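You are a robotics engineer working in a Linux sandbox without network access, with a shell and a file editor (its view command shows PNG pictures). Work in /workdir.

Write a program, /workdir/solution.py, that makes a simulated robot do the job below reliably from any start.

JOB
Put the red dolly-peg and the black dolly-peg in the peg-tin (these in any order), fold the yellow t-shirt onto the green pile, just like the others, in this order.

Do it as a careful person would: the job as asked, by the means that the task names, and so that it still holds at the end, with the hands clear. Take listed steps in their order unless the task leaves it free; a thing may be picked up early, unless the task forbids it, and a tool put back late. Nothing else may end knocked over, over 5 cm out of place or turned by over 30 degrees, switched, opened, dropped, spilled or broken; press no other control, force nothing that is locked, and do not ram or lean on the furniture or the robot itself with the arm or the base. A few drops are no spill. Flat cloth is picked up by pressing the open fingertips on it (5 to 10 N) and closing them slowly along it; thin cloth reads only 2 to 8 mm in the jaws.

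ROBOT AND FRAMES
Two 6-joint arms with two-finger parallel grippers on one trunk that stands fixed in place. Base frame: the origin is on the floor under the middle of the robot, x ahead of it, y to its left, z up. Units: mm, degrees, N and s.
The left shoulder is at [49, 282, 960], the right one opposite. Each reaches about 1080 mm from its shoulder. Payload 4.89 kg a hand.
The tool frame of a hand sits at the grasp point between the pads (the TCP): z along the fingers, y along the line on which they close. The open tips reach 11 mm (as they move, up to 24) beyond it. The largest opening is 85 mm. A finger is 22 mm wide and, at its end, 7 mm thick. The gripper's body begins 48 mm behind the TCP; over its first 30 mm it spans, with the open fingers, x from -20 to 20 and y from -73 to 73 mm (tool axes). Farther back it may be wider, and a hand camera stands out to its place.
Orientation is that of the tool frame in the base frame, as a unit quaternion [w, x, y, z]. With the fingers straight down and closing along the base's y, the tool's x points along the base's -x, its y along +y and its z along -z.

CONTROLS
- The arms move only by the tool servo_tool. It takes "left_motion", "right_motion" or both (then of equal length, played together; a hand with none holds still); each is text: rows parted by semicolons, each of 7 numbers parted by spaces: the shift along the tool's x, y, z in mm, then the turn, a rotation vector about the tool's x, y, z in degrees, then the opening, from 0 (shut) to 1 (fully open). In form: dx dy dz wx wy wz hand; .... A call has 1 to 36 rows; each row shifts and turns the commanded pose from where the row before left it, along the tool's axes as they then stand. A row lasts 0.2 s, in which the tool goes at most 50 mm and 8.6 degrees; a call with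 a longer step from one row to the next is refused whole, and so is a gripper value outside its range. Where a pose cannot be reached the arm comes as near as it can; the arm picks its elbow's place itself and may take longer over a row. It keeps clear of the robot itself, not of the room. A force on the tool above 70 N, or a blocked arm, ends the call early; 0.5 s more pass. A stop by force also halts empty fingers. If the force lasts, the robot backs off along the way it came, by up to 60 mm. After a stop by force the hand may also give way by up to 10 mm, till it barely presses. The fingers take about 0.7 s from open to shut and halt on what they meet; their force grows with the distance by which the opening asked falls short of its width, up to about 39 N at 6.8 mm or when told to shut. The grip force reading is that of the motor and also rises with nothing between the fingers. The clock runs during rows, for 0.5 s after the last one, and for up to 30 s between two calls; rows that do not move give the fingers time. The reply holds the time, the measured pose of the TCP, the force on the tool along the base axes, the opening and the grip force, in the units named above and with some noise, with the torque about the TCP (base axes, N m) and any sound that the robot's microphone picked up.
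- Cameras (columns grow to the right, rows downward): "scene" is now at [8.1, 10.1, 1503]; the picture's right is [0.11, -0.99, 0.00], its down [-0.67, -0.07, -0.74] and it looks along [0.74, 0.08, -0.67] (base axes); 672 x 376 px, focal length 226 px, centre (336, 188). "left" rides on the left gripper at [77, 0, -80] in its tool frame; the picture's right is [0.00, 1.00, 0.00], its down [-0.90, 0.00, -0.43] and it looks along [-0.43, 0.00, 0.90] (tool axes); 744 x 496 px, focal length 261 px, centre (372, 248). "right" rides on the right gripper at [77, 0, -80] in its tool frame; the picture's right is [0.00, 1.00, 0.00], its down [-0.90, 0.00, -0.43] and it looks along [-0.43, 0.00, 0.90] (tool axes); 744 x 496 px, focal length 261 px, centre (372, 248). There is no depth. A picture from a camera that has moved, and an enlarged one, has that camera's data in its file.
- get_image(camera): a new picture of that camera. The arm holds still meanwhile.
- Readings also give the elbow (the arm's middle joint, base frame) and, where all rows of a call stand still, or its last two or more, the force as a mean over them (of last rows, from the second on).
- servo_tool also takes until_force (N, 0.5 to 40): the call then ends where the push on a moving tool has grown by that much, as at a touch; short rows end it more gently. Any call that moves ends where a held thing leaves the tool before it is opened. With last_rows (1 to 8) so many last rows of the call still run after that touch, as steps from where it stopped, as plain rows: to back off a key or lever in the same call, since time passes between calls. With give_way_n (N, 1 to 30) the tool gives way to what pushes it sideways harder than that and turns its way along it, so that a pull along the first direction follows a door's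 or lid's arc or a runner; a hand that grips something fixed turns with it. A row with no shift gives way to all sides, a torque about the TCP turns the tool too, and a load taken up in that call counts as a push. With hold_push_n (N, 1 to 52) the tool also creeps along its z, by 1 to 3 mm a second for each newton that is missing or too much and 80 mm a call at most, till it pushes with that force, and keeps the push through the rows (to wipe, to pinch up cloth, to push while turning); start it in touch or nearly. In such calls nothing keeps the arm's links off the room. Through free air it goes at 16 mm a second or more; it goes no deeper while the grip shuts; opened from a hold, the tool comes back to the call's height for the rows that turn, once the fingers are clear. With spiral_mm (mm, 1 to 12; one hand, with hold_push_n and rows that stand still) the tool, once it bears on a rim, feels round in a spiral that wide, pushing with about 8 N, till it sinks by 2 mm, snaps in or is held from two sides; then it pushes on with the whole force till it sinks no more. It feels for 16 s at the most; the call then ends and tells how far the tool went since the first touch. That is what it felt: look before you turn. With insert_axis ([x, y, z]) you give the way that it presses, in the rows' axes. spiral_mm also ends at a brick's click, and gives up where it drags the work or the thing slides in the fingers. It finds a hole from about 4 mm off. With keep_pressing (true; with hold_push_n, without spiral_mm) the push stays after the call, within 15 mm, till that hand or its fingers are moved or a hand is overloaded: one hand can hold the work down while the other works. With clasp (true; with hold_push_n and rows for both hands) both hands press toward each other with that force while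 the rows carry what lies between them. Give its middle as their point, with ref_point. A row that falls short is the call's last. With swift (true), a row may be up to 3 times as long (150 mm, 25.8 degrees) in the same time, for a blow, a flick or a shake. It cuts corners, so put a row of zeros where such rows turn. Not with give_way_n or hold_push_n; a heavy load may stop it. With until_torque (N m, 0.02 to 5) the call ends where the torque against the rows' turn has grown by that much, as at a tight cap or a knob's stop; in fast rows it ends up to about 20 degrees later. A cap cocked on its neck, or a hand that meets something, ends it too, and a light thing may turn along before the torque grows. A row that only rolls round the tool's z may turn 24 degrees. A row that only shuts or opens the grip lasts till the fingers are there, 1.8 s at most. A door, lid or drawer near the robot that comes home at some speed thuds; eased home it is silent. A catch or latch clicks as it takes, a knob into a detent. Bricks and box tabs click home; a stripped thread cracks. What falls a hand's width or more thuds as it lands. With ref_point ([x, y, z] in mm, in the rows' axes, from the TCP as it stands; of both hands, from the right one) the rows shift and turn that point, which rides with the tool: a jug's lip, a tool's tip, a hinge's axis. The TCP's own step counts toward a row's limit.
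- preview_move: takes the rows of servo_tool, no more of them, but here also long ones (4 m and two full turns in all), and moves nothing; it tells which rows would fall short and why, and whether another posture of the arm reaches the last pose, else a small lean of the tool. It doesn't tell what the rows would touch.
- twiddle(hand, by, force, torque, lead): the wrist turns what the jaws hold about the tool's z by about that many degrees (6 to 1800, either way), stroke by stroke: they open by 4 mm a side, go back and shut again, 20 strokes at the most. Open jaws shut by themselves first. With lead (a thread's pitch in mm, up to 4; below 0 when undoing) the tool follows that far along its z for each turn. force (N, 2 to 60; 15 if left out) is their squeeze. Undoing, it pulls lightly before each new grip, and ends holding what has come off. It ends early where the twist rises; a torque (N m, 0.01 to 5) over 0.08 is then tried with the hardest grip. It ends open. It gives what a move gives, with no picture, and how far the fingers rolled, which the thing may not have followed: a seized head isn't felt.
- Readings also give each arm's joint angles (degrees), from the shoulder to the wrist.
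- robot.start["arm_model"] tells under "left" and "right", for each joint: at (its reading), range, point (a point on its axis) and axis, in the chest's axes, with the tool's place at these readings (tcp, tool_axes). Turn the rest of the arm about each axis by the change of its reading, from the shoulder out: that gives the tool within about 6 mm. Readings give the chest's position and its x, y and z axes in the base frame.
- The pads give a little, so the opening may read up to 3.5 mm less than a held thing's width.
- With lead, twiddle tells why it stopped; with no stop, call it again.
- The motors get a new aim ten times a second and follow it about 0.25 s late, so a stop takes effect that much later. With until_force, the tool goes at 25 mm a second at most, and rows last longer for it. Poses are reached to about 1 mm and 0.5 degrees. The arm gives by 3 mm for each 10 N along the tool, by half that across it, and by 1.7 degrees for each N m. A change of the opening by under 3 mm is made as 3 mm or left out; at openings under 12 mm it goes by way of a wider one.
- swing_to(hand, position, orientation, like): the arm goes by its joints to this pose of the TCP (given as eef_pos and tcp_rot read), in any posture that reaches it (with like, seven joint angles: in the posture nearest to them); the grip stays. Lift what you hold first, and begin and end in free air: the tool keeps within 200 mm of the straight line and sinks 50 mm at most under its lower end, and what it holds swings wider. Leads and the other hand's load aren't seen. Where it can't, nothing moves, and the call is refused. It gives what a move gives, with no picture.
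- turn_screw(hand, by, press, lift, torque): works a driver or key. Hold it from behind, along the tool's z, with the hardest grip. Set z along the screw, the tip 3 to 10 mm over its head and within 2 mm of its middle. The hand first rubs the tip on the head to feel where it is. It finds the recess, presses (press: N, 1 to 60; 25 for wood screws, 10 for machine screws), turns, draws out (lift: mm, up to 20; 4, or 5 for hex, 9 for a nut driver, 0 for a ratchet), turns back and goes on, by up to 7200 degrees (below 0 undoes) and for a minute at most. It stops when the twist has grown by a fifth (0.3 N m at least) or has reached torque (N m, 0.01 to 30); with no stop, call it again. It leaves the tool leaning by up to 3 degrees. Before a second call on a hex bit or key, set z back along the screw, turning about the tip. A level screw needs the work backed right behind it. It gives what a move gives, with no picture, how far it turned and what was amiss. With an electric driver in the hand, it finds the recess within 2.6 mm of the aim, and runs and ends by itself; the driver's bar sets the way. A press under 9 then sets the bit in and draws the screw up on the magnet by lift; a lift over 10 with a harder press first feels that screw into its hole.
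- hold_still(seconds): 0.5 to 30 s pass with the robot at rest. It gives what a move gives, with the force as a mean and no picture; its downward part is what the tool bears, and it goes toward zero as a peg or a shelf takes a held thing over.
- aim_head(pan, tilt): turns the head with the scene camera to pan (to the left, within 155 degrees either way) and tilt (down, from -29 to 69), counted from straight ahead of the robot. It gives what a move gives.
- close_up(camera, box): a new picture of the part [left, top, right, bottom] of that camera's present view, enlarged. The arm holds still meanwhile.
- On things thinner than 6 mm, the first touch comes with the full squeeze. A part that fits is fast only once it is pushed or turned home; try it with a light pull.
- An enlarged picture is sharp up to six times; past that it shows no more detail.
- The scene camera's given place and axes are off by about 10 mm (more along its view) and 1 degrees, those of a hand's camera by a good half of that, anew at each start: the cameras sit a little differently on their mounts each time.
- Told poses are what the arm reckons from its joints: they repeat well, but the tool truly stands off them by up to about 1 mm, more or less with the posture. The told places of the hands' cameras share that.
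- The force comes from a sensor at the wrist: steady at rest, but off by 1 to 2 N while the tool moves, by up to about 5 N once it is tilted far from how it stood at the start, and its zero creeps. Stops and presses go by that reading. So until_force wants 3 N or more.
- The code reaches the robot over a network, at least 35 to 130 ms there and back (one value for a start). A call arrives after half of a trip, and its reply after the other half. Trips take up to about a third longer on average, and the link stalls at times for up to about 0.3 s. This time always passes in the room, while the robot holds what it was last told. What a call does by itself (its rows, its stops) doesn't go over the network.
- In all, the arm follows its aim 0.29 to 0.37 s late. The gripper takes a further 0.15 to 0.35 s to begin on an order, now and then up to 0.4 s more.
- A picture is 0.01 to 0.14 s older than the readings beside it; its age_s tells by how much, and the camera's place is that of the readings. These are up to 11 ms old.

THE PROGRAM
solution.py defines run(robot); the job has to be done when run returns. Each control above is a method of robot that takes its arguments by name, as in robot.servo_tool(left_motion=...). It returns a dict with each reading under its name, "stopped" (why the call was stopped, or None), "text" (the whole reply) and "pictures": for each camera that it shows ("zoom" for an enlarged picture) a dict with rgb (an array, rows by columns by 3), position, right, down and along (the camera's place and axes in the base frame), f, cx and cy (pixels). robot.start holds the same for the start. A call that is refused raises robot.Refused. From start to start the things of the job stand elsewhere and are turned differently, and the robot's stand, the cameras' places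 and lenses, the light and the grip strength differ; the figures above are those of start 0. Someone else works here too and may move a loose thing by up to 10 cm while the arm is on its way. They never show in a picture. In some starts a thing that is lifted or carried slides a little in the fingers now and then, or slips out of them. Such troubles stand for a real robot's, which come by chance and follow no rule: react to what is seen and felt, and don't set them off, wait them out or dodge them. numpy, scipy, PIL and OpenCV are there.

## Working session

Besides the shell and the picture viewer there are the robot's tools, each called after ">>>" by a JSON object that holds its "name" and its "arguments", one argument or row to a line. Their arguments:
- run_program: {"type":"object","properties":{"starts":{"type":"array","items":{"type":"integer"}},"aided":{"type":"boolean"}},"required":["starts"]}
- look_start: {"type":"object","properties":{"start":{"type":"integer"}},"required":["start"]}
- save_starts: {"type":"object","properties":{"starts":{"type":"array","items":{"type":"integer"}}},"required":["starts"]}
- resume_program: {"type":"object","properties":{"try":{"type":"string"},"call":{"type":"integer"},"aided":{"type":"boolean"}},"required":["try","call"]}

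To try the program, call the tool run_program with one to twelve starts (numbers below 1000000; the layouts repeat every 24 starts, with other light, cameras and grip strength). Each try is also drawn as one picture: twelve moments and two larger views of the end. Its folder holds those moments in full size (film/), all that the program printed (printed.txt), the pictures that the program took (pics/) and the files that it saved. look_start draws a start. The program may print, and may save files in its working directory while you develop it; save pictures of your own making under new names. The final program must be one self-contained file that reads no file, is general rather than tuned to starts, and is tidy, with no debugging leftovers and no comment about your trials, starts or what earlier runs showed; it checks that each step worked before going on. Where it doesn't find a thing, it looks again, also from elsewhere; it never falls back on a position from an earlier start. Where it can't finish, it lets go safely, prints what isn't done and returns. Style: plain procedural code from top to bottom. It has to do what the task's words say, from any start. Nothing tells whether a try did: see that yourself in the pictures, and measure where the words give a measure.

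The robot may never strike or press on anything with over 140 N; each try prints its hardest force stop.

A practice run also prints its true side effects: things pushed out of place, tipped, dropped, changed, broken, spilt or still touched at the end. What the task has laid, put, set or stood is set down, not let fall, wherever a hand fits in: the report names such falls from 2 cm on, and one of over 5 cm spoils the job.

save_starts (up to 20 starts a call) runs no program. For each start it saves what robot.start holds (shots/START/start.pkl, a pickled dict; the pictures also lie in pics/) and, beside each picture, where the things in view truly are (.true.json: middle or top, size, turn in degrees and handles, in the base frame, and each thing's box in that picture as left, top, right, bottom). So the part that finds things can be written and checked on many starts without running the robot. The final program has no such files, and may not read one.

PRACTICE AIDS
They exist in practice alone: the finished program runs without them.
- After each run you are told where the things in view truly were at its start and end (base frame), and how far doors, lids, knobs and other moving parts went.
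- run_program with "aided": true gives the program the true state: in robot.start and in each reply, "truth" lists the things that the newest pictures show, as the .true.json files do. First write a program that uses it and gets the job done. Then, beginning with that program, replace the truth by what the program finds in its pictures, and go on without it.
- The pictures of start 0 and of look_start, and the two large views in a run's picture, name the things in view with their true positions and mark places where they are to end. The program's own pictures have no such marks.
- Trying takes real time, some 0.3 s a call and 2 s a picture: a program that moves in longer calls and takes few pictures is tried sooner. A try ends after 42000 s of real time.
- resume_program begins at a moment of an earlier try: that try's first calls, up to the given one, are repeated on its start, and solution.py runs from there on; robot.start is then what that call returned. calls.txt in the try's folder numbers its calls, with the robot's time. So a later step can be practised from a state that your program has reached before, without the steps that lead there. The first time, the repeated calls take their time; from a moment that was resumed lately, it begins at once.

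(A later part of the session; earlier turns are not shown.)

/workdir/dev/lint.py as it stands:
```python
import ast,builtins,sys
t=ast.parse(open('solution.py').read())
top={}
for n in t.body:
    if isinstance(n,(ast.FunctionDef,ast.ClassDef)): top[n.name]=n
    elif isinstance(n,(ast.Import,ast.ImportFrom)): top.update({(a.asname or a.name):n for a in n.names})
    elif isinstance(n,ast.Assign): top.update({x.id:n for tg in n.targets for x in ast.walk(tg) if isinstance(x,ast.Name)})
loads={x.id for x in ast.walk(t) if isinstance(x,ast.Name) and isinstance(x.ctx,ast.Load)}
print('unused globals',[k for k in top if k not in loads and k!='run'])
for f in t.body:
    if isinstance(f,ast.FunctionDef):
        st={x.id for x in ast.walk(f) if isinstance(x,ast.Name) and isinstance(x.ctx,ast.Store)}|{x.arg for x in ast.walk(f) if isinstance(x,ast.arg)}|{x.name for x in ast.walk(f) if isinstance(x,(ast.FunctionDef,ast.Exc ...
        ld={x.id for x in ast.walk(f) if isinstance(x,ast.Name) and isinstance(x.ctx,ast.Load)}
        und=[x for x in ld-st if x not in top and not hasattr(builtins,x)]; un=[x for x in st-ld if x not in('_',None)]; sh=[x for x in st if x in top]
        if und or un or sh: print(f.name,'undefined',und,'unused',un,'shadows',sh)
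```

```bash
cd /workdir && cat final.sh && cat src/g_fold.py
```

```text
#!/bin/sh
cd /workdir; cat src/*.py | grep -vE '^\s*(say|tag|dev_look)\(' > solution.py; python3 dev/lint.py; python3 -c "import ast;ast.parse(open('solution.py').read())"; grep -nE 'LOG|say\(|tag\(|dev_|truth|open\(' solution.py; wc -l solution.py; awk 'length>135' solution.py | wc -l; md5sum solution.py


# ---------------------------------------------------------------- folding the shirt

FOLDED_HALF_WIDTH, FOLD_FROM_EDGE = 85.0, 171.0
SHOULDER_ACROSS, SHOULDER_INSET, SHOULDER_OPENING = 69.0, 10.0, 38.0


def fold_job(spot, target, closing, tilt):
    """The job that turns cloth over from a spot to a target, with the fingers tilting back by some degrees on the way."""
    span = target - spot
    peak = max(0.45 * np.linalg.norm(span) - 12.0, 28.0)
    arc = ((0.06, 0.2), (0.25, 0.6), (0.5, 1.0), (0.75, 0.6), (0.92, 0.25), (1.0, 0.0))
    return job(spot, closing, [stop(spot + share * span, 12.0 + rise * peak, 0.0, -tilt * (k + 1) / len(arc) * unit(span))
                               for k, (share, rise) in enumerate(arc)], 0.5)


def side_spot(seen, lie, side, up, depth):
    """The spot at a depth inside the outline that lies farthest to one side of the shirt, at a place along its length."""
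    spots = seen["spots"][value_at(seen["inside"], seen["spots"]) >= depth]
    local = to_shirt(lie, spots)
    return spots[np.argmax(side * local[:, 0] - 20.0 * np.maximum(np.abs(local[:, 1] - up) - 4.0, 0.0))]


def end_spot(seen, lie, across, end, depth):
    """The spot at a depth inside the outline that lies farthest to the hem (-1) or the collar (1), at a place across the shirt."""
    return side_spot(seen, np.array([*lie[:2], lie[2] + 90, 0.0]), -end, across, depth)


def side_edges(seen, lie, ups):
    """How far the outline reaches to the shirt's right and left at places along its length."""
    local = to_shirt(lie, seen["outline"])
    bands = [local[np.abs(local[:, 1] - up) < 6, 0] for up in ups]
    return np.array([(band.min(), band.max()) if len(band) else (0.0, 0.0) for band in bands])


def measure_folded(seen, turn, span):
    """The lie of a shirt with folded sides, whose heading is about the given one: (x, y, heading, 0, length, width)."""
    ups = np.arange(-span - 10.0, span + 1.0, 10.0)
    for _ in range(2):
        lie = np.array([*seen["middle"], turn, 0.0])
        edges = side_edges(seen, lie, ups)
        slope, centre = np.polyfit(ups, edges.mean(1), 1)
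        turn += np.degrees(np.arctan(slope))
    local = to_shirt(lie, seen["outline"]) - (centre, 0.0)
    behind = local[(np.abs(local[:, 0]) < 60) & (local[:, 1] < 0), 1]
    start = np.median(behind) if len(behind) else local[:, 1].min()
    return np.array([*to_table(lie, (centre, start)), turn, 0.0, local[:, 1].max() - start, np.diff(edges).mean()])


def fold_side(seen, lie, side, slack):
    """Turn one side of the shirt, with its sleeve, over onto its back; return what is seen then, if the fold is straight."""
    for _ in range(2):
        for sleeve_up in (305.0, 280.0, 255.0):
            jobs = []
            for up, depth, crease in ((max(32.0, lie[5] + 19.0), 9.0, 90.0), (sleeve_up, 10.0, 93.0)):
                spot = side_spot(seen, lie, side, up, depth)
                across, up = to_shirt(lie, spot)
                if side * across > crease + 25:
                    jobs.append(fold_job(spot, to_table(lie, (2 * side * crease - across, up)), lie[2] + 90, 50.0))
            plan = plan_jobs(*jobs)[1] if jobs else None
            if plan:
                break
        say('side', side, sleeve_up, plan and {h: (to_shirt(lie, r['spot']).round().tolist(), round(r['yaw']), round(r['lean'])) for h, r in plan.items()})
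        if plan is None:
            return None
        carry(plan, 30.0)
        seen = look_at_shirt(seen["middle"][1], 8.0)
        edge = side * side_edges(seen, lie, np.linspace(lie[5] + 35, 370, 9))[:, int(side > 0)]
        say('edge', edge)
        if np.abs(edge - FOLDED_HALF_WIDTH).max() < 20.0 * slack:
            return seen
    return None


def pull_hem(seen, turn):
    """Pull the narrow strip by its hem till that stands out over the table's edge; return what is seen then, if it does."""
    for _ in range(2):
        strip = measure_folded(seen, turn, 140.0)
        end = np.array([S["edges"][0] - 8.0, to_table(strip, (0.0, 280.0))[1]])
        jobs = []
        for across in (-64.0, 64.0):
            spot, target = end_spot(seen, strip, across, -1, 7.0), end + (0.0, across)
            jobs.append(job(spot, strip[2], [stop(spot + share * (target - spot), 10.0, -share * wrap(strip[2]), (share * 40.0, 0.0))
                                             for share in (0.3, 1.0)], 0.5))
        carry(plan_jobs(*jobs)[1], 34.0, thickness=1.5, speed=90.0)
        seen = look_at_shirt(seen["middle"][1], 8.0)
        hem = [end_spot(seen, measure_folded(seen, 0.0, 130.0), across, -1, 2.0)[0] - S["edges"][0] for across in (-64.0, 64.0)]
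        say('pull', strip, measure_folded(seen, 0.0, 130.0), np.array(hem))
        if max(hem) < 0.0:
            return seen
        if min(hem) < -10.0:
            break
    return None


def fold_top(seen):
    """Turn the strip's upper half over by its shoulders, till they too stand out over the edge; return what is seen then."""
    for _ in range(2):
        strip = measure_folded(seen, 0.0, 130.0)
        if strip[4] < 0.85 * BODY_LENGTH:
            break
        ahead = direction(strip[2])
        end = strip[:2] - (strip[0] - S["edges"][0] + 13.0) / ahead[0] * ahead
        jobs = []
        for side in (-1, 1):
            spot = end_spot(seen, strip, side * SHOULDER_ACROSS, 1, SHOULDER_INSET)
            jobs.append(fold_job(spot, end + to_shirt(strip, spot)[0] * leftward(ahead), strip[2] + 22.0 * side, 50.0))
        plan = plan_jobs(*jobs)[1]
        say('top', strip, end, plan and {h: (r['spot'].round().tolist(), round(r['yaw']), round(np.degrees(np.arccos(-r['rotation'][2, 2]))), round(r['lean'])) for h, r in plan.items()})
        carry(plan, SHOULDER_OPENING, least=2.4)
        seen = look_at_shirt(seen["middle"][1], 14.0)
    return seen


def face_flaw(seen, lie):
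    """How far a folded shirt is from being smooth, with its print showing in the middle; 1 is the most that will do."""
    body = seen["spots"][value_at(seen["inside"], seen["spots"]) > 8]
    if len(seen["print"]) < 150 or len(body) == 0:
        return np.inf
    say('face', len(seen["print"]), to_shirt(lie, seen["print"]).mean(0), np.percentile(value_at(seen["height"], body), (50, 90)))
    return max(abs(to_shirt(lie, seen["print"])[:, 0].mean()) / 20.0, np.percentile(value_at(seen["height"], body), 90) / 41.0)


def good_packet(seen, slack):
    """The lie of the folded shirt at the table's edge, if it is square and of the right size."""
    packet = measure_folded(seen, 180.0, 50.0)
    widest = np.abs(to_shirt(packet, seen["outline"])[:, 0]).max()
    flaws = (abs(packet[0] - S["edges"][0] - FOLD_FROM_EDGE) / 18.0, abs(packet[5] - 174.0) / 17.0, abs(wrap(packet[2] - 180.0)) / 9.0,
             (widest - FOLDED_HALF_WIDTH) / 20.0, face_flaw(seen, packet))
    say('packet', packet, (100 * np.array(flaws)).round())
    return packet if max(flaws) < slack else None


def fold_on_table(slack):
    """Spread the shirt face down, fold its sides in and its upper half down; return the lie of the packet, or None."""
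    tag('heap')
    seen, lie = spread_shirt()
    for side in (1, -1):
        tag('side%d' % side)
        seen = seen and fold_side(seen, lie, side, slack)
    tag('pull')
    seen = seen and pull_hem(seen, lie[2])
    tag('top')
    return seen and good_packet(fold_top(seen), slack)


# ---------------------------------------------------------------- laying the shirt on the pile

def scoop(hand, spot, height, opening, turn):
    """A waypoint with the fingers nearly level and one over the other, the pad of the lower tip at a spot and a height."""
    rotation = tool(turn - 14.0 * SIDE[hand], 70.0) @ spin(UP, 90.0 * SIDE[hand])
    upward = rotation[:, 1] * np.sign(rotation[2, 1])
    return above(spot, height) - tip_reach(opening) * rotation[:, 2] + opening / 2 * upward, rotation, opening


def scoops(middle, height, opening, turn=0.0):
    """Such waypoints for both hands, side by side."""
    return {hand: scoop(hand, middle + SIDE[hand] * 67.0 * direction(turn + 90), height, opening, turn) for hand in HANDS}


def grip_packet(packet):
    """Take all layers of the folded shirt where they stand out over the table's edge; return where, or None."""
    spot = to_table(packet, (0.0, (S["edges"][0] - 9.0 - packet[0]) / direction(packet[2])[0]))
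    behind = spot - (38.0, 0.0)
    travel(scoops(behind, 90.0, FULL_OPENING))
    if not move(through(scoops(behind, -50.0, FULL_OPENING), scoops(spot, -50.0, FULL_OPENING)), 130.0):
        closing = ((-46, 72), (-38, 62), (-28, 52), (-18, 42), (-9, 32), (-3, 26), (0, 20), (1, 14), (1, 0), (1, 0), (1, 0))
        play(through(*[scoops(spot, height, opening) for height, opening in closing]))
        if all(map(holds_cloth, HANDS)):
            return spot
        set_opening(dict.fromkeys(HANDS, 26.0))
    move(through(scoops(behind - (15.0, 0.0), -5.0, 26.0), scoops(behind - (15.0, 0.0), 90.0, 26.0)), 130.0)
    return None


def lay_on_pile(packet, start):
    """Lift the gripped shirt by its collar end, lower its fold onto that of the pile and draw it down; tell whether that was done."""
    pile, top = S["pile"], S["pile"][5] + 2.0
    length, lifted = np.linalg.norm(packet[:2] - start), 0.4 * (packet[:2] - start)
    high = top + length + 45.0
    lifting = through(scoops(start, 25.0, 0.0), scoops(start + 0.5 * lifted, 0.6 * length, 0.0), scoops(start + lifted, high, 0.0))
    if move(lifting, 150.0) or not all(map(holds_cloth, HANDS)) or hanging_shirt()[0] > length + 60:
        set_down()
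        return False
    skew = wrap(packet[2] - 180.0)
    turn = wrap(pile[2] - 180.0) - 0.7 * skew + 1.0

    def over_pile(near, up, opening):
        aside = 0.7 * np.sin(np.radians(skew)) * max(length - near, 0.0)
        return scoops(to_table([*pile[:3], 0.0], (aside, near - 111.0)), top + up, opening, turn)

    stops = [(-10.0, high - top), (-10.0, length)]
    stops += [(near * length, up * length) for near, up in ((0.05, 0.85), (0.3, 0.7), (0.58, 0.5), (0.84, 0.27), (0.96, 0.14))]
    rows = path(through(*[over_pile(near, up, 0.0) for near, up in stops + [(length, 12.0)]]), 150.0)
    leaving = [over_pile(length + back, 12.0 + up, 22.0)
               for back, up in ((0, 0), (0, 0), (8, 0), (25, 0), (50, 5), (65, 30), (70, 70))]
    if play({hand: rows[hand] + [step[hand] for step in leaving] for hand in HANDS}):
        set_down()
        return False
    S["covered"] = True
    return True


def lies_neatly(slack):
    """Whether the shirt lies smooth and face up on the pile, flush with the others on all four sides."""
    pile = S["pile"]
    seen = look_at_shirt(pile[1], 14.0, pile[5] + 2.0)
    lie = [*pile[:3], 0.0]
    local = to_shirt(lie, seen["outline"])
    beyond = np.array([local.max(0), -local.min(0)]) - (pile[4] / 2 + 5.5, pile[3] / 2 + 7.0)
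    flaws = beyond.max() / 13.0, -beyond.min() / 20.0, np.abs(beyond.sum(0)).max() / 22.0, face_flaw(seen, lie)
    say('neat', beyond.round(), (100 * np.array(flaws)).round(), round(wrap(measure_folded(seen, pile[2], 60.0)[2] - pile[2])))
    dev_look('laid')
    return max(flaws) < slack


def fold_onto_pile(again, slack):
    """Fold the shirt, lay it on the pile and put that back; tell whether the shirt then lies neatly."""
    if again:
        tag('shake')
        shake_out()
        S["covered"] = False
    tag('room')
    make_room()
    packet = fold_on_table(slack)
    if packet is None:
        return False
    tag('fetch')
    fetch_pile(min(packet[1] - 275.0, -250.0))
    tag('transfer')
    for _ in range(2):
        packet = good_packet(look_at_shirt(packet[1], 14.0), slack + 0.2)
        if packet is None:
            return False
        start = grip_packet(packet)
        if start is not None:
            break
    if start is None or not lay_on_pile(packet, start) or not lies_neatly(slack):
        return False
    tag('home')
    return_pile()
    return lies_neatly(slack + 0.4)
```

```bash
cd /workdir && sed -i 's|(pile\[4\] / 2 + 5.5, pile\[3\] / 2 + 7.0)|(pile[4] / 2 + 3.0, pile[3] / 2 + 7.0)|' src/g_fold.py && grep -n "pile\[4\] / 2" src/g_fold.py && ./final.sh && mkdir -p dev/bak020 && cp src/* dev/bak020/
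```

```text
211:    beyond = np.array([local.max(0), -local.min(0)]) - (pile[4] / 2 + 3.0, pile[3] / 2 + 7.0)
unused globals []
1806 solution.py
0
6106ba72ca1758d52f36cafcd236508e  solution.py
```

>>> {"name": "run_program", "arguments": {
  "starts": [144,146,148,150,151,153,156,157,158,160,163,165]
}}

```text
start 144: the program ran to its end; ended at 418 s after 207 calls; force stops 0; side effects: none; picture: runs/020_start144/film.png
truly, at the start (base frame, mm): red dolly-peg middle [729.0, 54.0, 748.0], turned 180.0 degrees; peg tin top [1048.0, -340.0, 744.0], turned -94.0 degrees; black dolly-peg middle [738.0, -31.0, 748.0], turned 94.0 degrees; yellow harvest t-shirt middle [835.0, 323.0, 766.0], its own corners (two of the hem, then the upper outer ends) [[850.0, 312.0, 741.0], [835.0, 377.0, 741.0], [825.0, 418.0, 745.0], [876.0, 233.0, 741.0]], the middle of its top edge [869.0, 433.0, 741.0], 24% lying open; folded harvest t-shirt middle [765.0, -362.0, 771.0], turned -101.0 degrees; folded harvest t-shirt middle [763.0, -362.0, 750.0], turned -104.0 degrees
truly, at the end (base frame, mm): red dolly-peg middle [1066.0, -341.0, 752.0], turned 85.0 degrees; peg tin top [1048.0, -340.0, 744.0], turned -94.0 degrees; black dolly-peg middle [1050.0, -336.0, 753.0], turned -96.0 degrees; yellow harvest t-shirt middle [753.0, -357.0, 796.0], its own corners (two of the hem, then the upper outer ends) [[843.0, -358.0, 799.0], [825.0, -382.0, 800.0], [740.0, -436.0, 794.0], [761.0, -309.0, 791.0]], the middle of its top edge [862.0, -364.0, 785.0], 26% lying open

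start 146: the program ran to its end; ended at 429 s after 220 calls; force stops 0; side effects: none; picture: runs/020_start146/film.png
truly, at the start (base frame, mm): red dolly-peg middle [721.0, 109.0, 748.0], turned -95.0 degrees; peg tin top [1078.0, -333.0, 744.0], turned -104.0 degrees; black dolly-peg middle [657.0, -40.0, 748.0], turned 104.0 degrees; yellow harvest t-shirt middle [783.0, 381.0, 766.0], its own corners (two of the hem, then the upper outer ends) [[798.0, 371.0, 741.0], [778.0, 435.0, 741.0], [765.0, 475.0, 745.0], [830.0, 295.0, 741.0]], the middle of its top edge [808.0, 493.0, 741.0], 24% lying open; folded harvest t-shirt middle [800.0, -304.0, 771.0], turned -87.0 degrees; folded harvest t-shirt middle [800.0, -299.0, 750.0], turned -89.0 degrees
truly, at the end (base frame, mm): red dolly-peg middle [1082.0, -316.0, 752.0], turned -127.0 degrees; peg tin top [1078.0, -333.0, 744.0], turned -104.0 degrees; black dolly-peg middle [1090.0, -335.0, 752.0], turned -127.0 degrees; yellow harvest t-shirt middle [773.0, -302.0, 796.0], its own corners (two of the hem, then the upper outer ends) [[848.0, -266.0, 788.0], [835.0, -339.0, 794.0], [798.0, -330.0, 792.0], [792.0, -258.0, 790.0]], the middle of its top edge [891.0, -301.0, 783.0], 28% lying open

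start 148: the program ran to its end; ended at 428 s after 217 calls; force stops 0; side effects: none; picture: runs/020_start148/film.png
truly, at the start (base frame, mm): red dolly-peg middle [839.0, 117.0, 748.0], turned 92.0 degrees; peg tin top [1008.0, -269.0, 744.0], turned -89.0 degrees; black dolly-peg middle [794.0, -55.0, 748.0], turned -159.0 degrees; yellow harvest t-shirt middle [794.0, 374.0, 766.0], its own corners (two of the hem, then the upper outer ends) [[811.0, 366.0, 741.0], [782.0, 426.0, 741.0], [763.0, 464.0, 745.0], [854.0, 296.0, 741.0]], the middle of its top edge [802.0, 489.0, 741.0], 24% lying open; folded harvest t-shirt middle [795.0, -330.0, 771.0], turned -91.0 degrees; folded harvest t-shirt middle [793.0, -329.0, 750.0], turned -94.0 degrees
truly, at the end (base frame, mm): red dolly-peg middle [1017.0, -258.0, 752.0], turned 68.0 degrees; peg tin top [1008.0, -269.0, 744.0], turned -89.0 degrees; black dolly-peg middle [998.0, -256.0, 752.0], turned -109.0 degrees; yellow harvest t-shirt middle [754.0, -328.0, 795.0], its own corners (two of the hem, then the upper outer ends) [[833.0, -312.0, 797.0], [828.0, -333.0, 796.0], [777.0, -374.0, 790.0], [767.0, -281.0, 790.0]], the middle of its top edge [869.0, -336.0, 783.0], 29% lying open

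start 150: the program ran to its end; ended at 420 s after 209 calls; force stops 0; side effects: none; picture: runs/020_start150/film.png
truly, at the start (base frame, mm): red dolly-peg middle [767.0, 31.0, 748.0], turned -103.0 degrees; peg tin top [1082.0, -405.0, 744.0], turned -57.0 degrees; black dolly-peg middle [764.0, -114.0, 748.0], turned 95.0 degrees; yellow harvest t-shirt middle [833.0, 268.0, 766.0], its own corners (two of the hem, then the upper outer ends) [[848.0, 258.0, 741.0], [828.0, 322.0, 741.0], [815.0, 362.0, 745.0], [881.0, 182.0, 741.0]], the middle of its top edge [858.0, 381.0, 741.0], 23% lying open; folded harvest t-shirt middle [799.0, -431.0, 771.0], turned -114.0 degrees; folded harvest t-shirt middle [797.0, -422.0, 750.0], turned -117.0 degrees
truly, at the end (base frame, mm): red dolly-peg middle [1072.0, -398.0, 752.0], turned 144.0 degrees; peg tin top [1082.0, -405.0, 744.0], turned -57.0 degrees; black dolly-peg middle [1057.0, -412.0, 752.0], turned 140.0 degrees; yellow harvest t-shirt middle [791.0, -425.0, 795.0], its own corners (two of the hem, then the upper outer ends) [[880.0, -434.0, 792.0], [863.0, -479.0, 803.0], [766.0, -473.0, 790.0], [824.0, -403.0, 791.0]], the middle of its top edge [886.0, -486.0, 792.0], 28% lying open

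start 151: the program ran to its end; ended at 443 s after 229 calls; force stops 0; side effects: none; picture: runs/020_start151/film.png
truly, at the start (base frame, mm): red dolly-peg middle [670.0, -2.0, 748.0], turned 93.0 degrees; peg tin top [1079.0, -347.0, 744.0], turned -82.0 degrees; black dolly-peg middle [789.0, 127.0, 748.0], turned -64.0 degrees; yellow harvest t-shirt middle [862.0, 300.0, 766.0], its own corners (two of the hem, then the upper outer ends) [[880.0, 294.0, 741.0], [844.0, 350.0, 741.0], [821.0, 385.0, 745.0], [930.0, 229.0, 741.0]], the middle of its top edge [858.0, 415.0, 741.0], 24% lying open; folded harvest t-shirt middle [846.0, -330.0, 771.0], turned -102.0 degrees; folded harvest t-shirt middle [844.0, -329.0, 750.0], turned -105.0 degrees
truly, at the end (base frame, mm): red dolly-peg middle [1089.0, -336.0, 752.0], turned 109.0 degrees; peg tin top [1079.0, -347.0, 744.0], turned -82.0 degrees; black dolly-peg middle [1077.0, -350.0, 752.0], turned 110.0 degrees; yellow harvest t-shirt middle [834.0, -332.0, 795.0], its own corners (two of the hem, then the upper outer ends) [[913.0, -320.0, 792.0], [907.0, -345.0, 790.0], [868.0, -369.0, 790.0], [839.0, -291.0, 790.0]], the middle of its top edge [952.0, -339.0, 783.0], 28% lying open

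start 153: the program ran to its end; ended at 826 s after 403 calls; force stops 0; side effects: none; picture: runs/020_start153/film.png
truly, at the start (base frame, mm): red dolly-peg middle [680.0, -178.0, 748.0], turned 165.0 degrees; peg tin top [1058.0, -562.0, 744.0], turned -74.0 degrees; black dolly-peg middle [800.0, -306.0, 748.0], turned 20.0 degrees; yellow harvest t-shirt middle [769.0, 73.0, 766.0], its own corners (two of the hem, then the upper outer ends) [[784.0, 61.0, 741.0], [769.0, 126.0, 741.0], [759.0, 167.0, 745.0], [810.0, -17.0, 741.0]], the middle of its top edge [803.0, 182.0, 741.0], 24% lying open
truly, at the end (base frame, mm): red dolly-peg middle [1054.0, -542.0, 752.0], turned 135.0 degrees; peg tin top [1058.0, -562.0, 744.0], turned -74.0 degrees; yellow harvest t-shirt middle [802.0, -706.0, 795.0], its own corners (two of the hem, then the upper outer ends) [[885.0, -710.0, 795.0], [881.0, -725.0, 792.0], [804.0, -765.0, 791.0], [797.0, -693.0, 789.0]], the middle of its top edge [918.0, -722.0, 783.0], 28% lying open

start 156: the program ran to its end; ended at 400 s after 210 calls; force stops 0; side effects: none; picture: runs/020_start156/film.png
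truly, at the start (base frame, mm): red dolly-peg middle [891.0, 74.0, 748.0], turned -39.0 degrees; peg tin top [1106.0, -352.0, 744.0], turned -68.0 degrees; black dolly-peg middle [784.0, 13.0, 748.0], turned 32.0 degrees; yellow harvest t-shirt middle [869.0, 300.0, 766.0], its own corners (two of the hem, then the upper outer ends) [[886.0, 292.0, 741.0], [857.0, 352.0, 741.0], [838.0, 390.0, 745.0], [929.0, 222.0, 741.0]], the middle of its top edge [878.0, 415.0, 741.0], 24% lying open; folded harvest t-shirt middle [825.0, -400.0, 771.0], turned -72.0 degrees; folded harvest t-shirt middle [823.0, -394.0, 750.0], turned -74.0 degrees
truly, at the end (base frame, mm): red dolly-peg middle [1100.0, -321.0, 752.0], turned 152.0 degrees; peg tin top [1106.0, -352.0, 744.0], turned -68.0 degrees; black dolly-peg middle [1111.0, -360.0, 752.0], turned -33.0 degrees; yellow harvest t-shirt middle [794.0, -400.0, 796.0], its own corners (two of the hem, then the upper outer ends) [[867.0, -363.0, 800.0], [874.0, -387.0, 801.0], [821.0, -408.0, 795.0], [779.0, -359.0, 792.0]], the middle of its top edge [897.0, -365.0, 783.0], 28% lying open

start 157: the program ran to its end; ended at 366 s after 189 calls; force stops 0; side effects: none; picture: runs/020_start157/film.png
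truly, at the start (base frame, mm): red dolly-peg middle [662.0, -170.0, 748.0], turned -148.0 degrees; peg tin top [1038.0, -514.0, 744.0], turned -127.0 degrees; black dolly-peg middle [728.0, -332.0, 748.0], turned 177.0 degrees; yellow harvest t-shirt middle [834.0, 125.0, 766.0], its own corners (two of the hem, then the upper outer ends) [[848.0, 112.0, 741.0], [840.0, 178.0, 741.0], [834.0, 220.0, 745.0], [866.0, 31.0, 741.0]], the middle of its top edge [880.0, 231.0, 741.0], 24% lying open; folded harvest t-shirt middle [785.0, -525.0, 771.0], turned -67.0 degrees; folded harvest t-shirt middle [782.0, -523.0, 750.0], turned -70.0 degrees
truly, at the end (base frame, mm): red dolly-peg middle [1045.0, -533.0, 752.0], turned -141.0 degrees; peg tin top [1038.0, -514.0, 744.0], turned -127.0 degrees; black dolly-peg middle [1033.0, -508.0, 752.0], turned -139.0 degrees; yellow harvest t-shirt middle [773.0, -526.0, 795.0], its own corners (two of the hem, then the upper outer ends) [[849.0, -477.0, 791.0], [854.0, -506.0, 793.0], [797.0, -573.0, 790.0], [768.0, -485.0, 791.0]], the middle of its top edge [880.0, -492.0, 783.0], 27% lying open; folded harvest t-shirt middle [781.0, -522.0, 771.0], turned -69.0 degrees

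start 158: the program ran to its end; ended at 1234 s after 550 calls; force stops 0; side effects: none; picture: runs/020_start158/film.png
truly, at the start (base frame, mm): red dolly-peg middle [680.0, -19.0, 748.0], turned 44.0 degrees; peg tin top [1071.0, -335.0, 744.0], turned -117.0 degrees; black dolly-peg middle [874.0, 99.0, 748.0], turned 173.0 degrees; yellow harvest t-shirt middle [846.0, 325.0, 766.0], its own corners (two of the hem, then the upper outer ends) [[865.0, 322.0, 741.0], [818.0, 370.0, 741.0], [789.0, 400.0, 745.0], [927.0, 269.0, 741.0]], the middle of its top edge [819.0, 436.0, 741.0], 24% lying open; folded harvest t-shirt middle [810.0, -376.0, 771.0], turned -81.0 degrees
truly, at the end (base frame, mm): red dolly-peg middle [1086.0, -357.0, 752.0], turned 51.0 degrees; peg tin top [1071.0, -336.0, 744.0], turned -117.0 degrees; black dolly-peg middle [1076.0, -331.0, 752.0], turned -131.0 degrees; yellow harvest t-shirt middle [785.0, -376.0, 796.0], its own corners (two of the hem, then the upper outer ends) [[866.0, -346.0, 796.0], [860.0, -372.0, 796.0], [810.0, -424.0, 791.0], [772.0, -299.0, 799.0]], the middle of its top edge [894.0, -350.0, 783.0], 28% lying open

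start 160: the program ran to its end; ended at 434 s after 207 calls; force stops 0; side effects: none; picture: runs/020_start160/film.png
truly, at the start (base frame, mm): red dolly-peg middle [719.0, 212.0, 748.0], turned -1.0 degrees; peg tin top [1043.0, -223.0, 744.0], turned -72.0 degrees; black dolly-peg middle [763.0, 84.0, 748.0], turned -111.0 degrees; yellow harvest t-shirt middle [842.0, 359.0, 766.0], its own corners (two of the hem, then the upper outer ends) [[860.0, 354.0, 741.0], [822.0, 409.0, 741.0], [797.0, 443.0, 745.0], [913.0, 291.0, 741.0]], the middle of its top edge [832.0, 474.0, 741.0], 24% lying open; folded harvest t-shirt middle [793.0, -290.0, 771.0], turned -69.0 degrees; folded harvest t-shirt middle [791.0, -286.0, 750.0], turned -72.0 degrees
truly, at the end (base frame, mm): red dolly-peg middle [1075.0, -216.0, 752.0], turned -77.0 degrees; peg tin top [1043.0, -223.0, 744.0], turned -72.0 degrees; black dolly-peg middle [1056.0, -206.0, 752.0], turned 103.0 degrees; yellow harvest t-shirt middle [775.0, -295.0, 795.0], its own corners (two of the hem, then the upper outer ends) [[847.0, -239.0, 791.0], [852.0, -265.0, 797.0], [802.0, -301.0, 791.0], [746.0, -252.0, 790.0]], the middle of its top edge [879.0, -257.0, 783.0], 28% lying open

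start 163: the program ran to its end; ended at 1833 s after 835 calls; force stops 0; side effects: none; picture: runs/020_start163/film.png
truly, at the start (base frame, mm): red dolly-peg middle [722.0, 255.0, 748.0], turned -25.0 degrees; peg tin top [1030.0, -147.0, 744.0], turned -74.0 degrees; black dolly-peg middle [681.0, 389.0, 748.0], turned 162.0 degrees; yellow harvest t-shirt middle [817.0, 544.0, 766.0], its own corners (two of the hem, then the upper outer ends) [[835.0, 537.0, 741.0], [801.0, 595.0, 741.0], [780.0, 631.0, 745.0], [883.0, 470.0, 741.0]], the middle of its top edge [818.0, 659.0, 741.0], 24% lying open; folded harvest t-shirt middle [761.0, -195.0, 771.0], turned -82.0 degrees; folded harvest t-shirt middle [761.0, -187.0, 750.0], turned -85.0 degrees
truly, at the end (base frame, mm): red dolly-peg middle [1047.0, -154.0, 752.0], turned 83.0 degrees; peg tin top [1034.0, -147.0, 744.0], turned -76.0 degrees; black dolly-peg middle [714.0, 111.0, 748.0], turned 82.0 degrees; yellow harvest t-shirt middle [752.0, -180.0, 796.0], its own corners (two of the hem, then the upper outer ends) [[842.0, -133.0, 790.0], [840.0, -160.0, 799.0], [774.0, -200.0, 790.0], [685.0, -144.0, 793.0]], the middle of its top edge [855.0, -155.0, 783.0], 25% lying open
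Stopped: the shirt could not be spread out
Not done: the black peg is not in the tin.

start 165: the program ran to its end; ended at 414 s after 212 calls; force stops 0; side effects: none; picture: runs/020_start165/film.png
truly, at the start (base frame, mm): red dolly-peg middle [671.0, -21.0, 748.0], turned 178.0 degrees; peg tin top [1082.0, -327.0, 744.0], turned -115.0 degrees; black dolly-peg middle [741.0, 199.0, 748.0], turned -155.0 degrees; yellow harvest t-shirt middle [817.0, 314.0, 766.0], its own corners (two of the hem, then the upper outer ends) [[835.0, 306.0, 741.0], [801.0, 364.0, 741.0], [779.0, 400.0, 745.0], [884.0, 241.0, 741.0]], the middle of its top edge [817.0, 429.0, 741.0], 24% lying open; folded harvest t-shirt middle [790.0, -252.0, 771.0], turned -65.0 degrees; folded harvest t-shirt middle [786.0, -252.0, 750.0], turned -68.0 degrees
truly, at the end (base frame, mm): red dolly-peg middle [1081.0, -329.0, 752.0], turned 58.0 degrees; peg tin top [1082.0, -327.0, 744.0], turned -115.0 degrees; black dolly-peg middle [1091.0, -346.0, 752.0], turned -124.0 degrees; yellow harvest t-shirt middle [779.0, -253.0, 795.0], its own corners (two of the hem, then the upper outer ends) [[837.0, -192.0, 791.0], [852.0, -229.0, 791.0], [797.0, -286.0, 797.0], [767.0, -199.0, 790.0]], the middle of its top edge [887.0, -204.0, 783.0], 28% lying open
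```

```bash
cd /workdir && for d in runs/020_start*; do echo "== $d"; cat $d/printed.txt | head -20; done; ls runs/020_start163; cat src/h_run.py
```

```text
== runs/020_start144
== runs/020_start146
== runs/020_start148
== runs/020_start150
== runs/020_start151
== runs/020_start153
== runs/020_start156
== runs/020_start157
== runs/020_start158
== runs/020_start160
== runs/020_start163
Stopped: the shirt could not be spread out
Not done: the black peg is not in the tin.
== runs/020_start165
calls.txt
film
film.png
pics
printed.txt
solution.py


# ---------------------------------------------------------------- the job

def free_hands():
    """Lay down what the hands hold and park them."""
    set_down()
    travel({hand: parked(hand) for hand in HANDS})


def guarded(step, *arguments):
    """The result of a step; where it cannot be finished, None, with the hands freed."""
    try:
        return step(*arguments)
    except (GiveUp, S["robot"].Refused) as reason:
        print("Stopped:", reason)
        if step is not free_hands:
            guarded(free_hands)
        return None


def run(robot):
    begin(robot)
    pegs_in, folded = [], False
    if guarded(survey):
        guarded(put_pegs_in_tin, pegs_in)
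        for attempt, slack in enumerate((1.0, 1.1, 1.3, 2.0)):
            folded = guarded(fold_onto_pile, attempt > 0, slack)
            if folded:
                break
        if not pile_is_home():
            guarded(return_pile)
        if not pile_is_home():
            print("Not done: the green pile is not back in its place.")
    guarded(free_hands)
    for colour in PEG_COLOURS:
        if colour not in pegs_in:
            print("Not done: the %s peg is not in the tin." % colour)
    if not folded:
        print("Not done: the yellow t-shirt does not lie neatly folded on the pile.")
```

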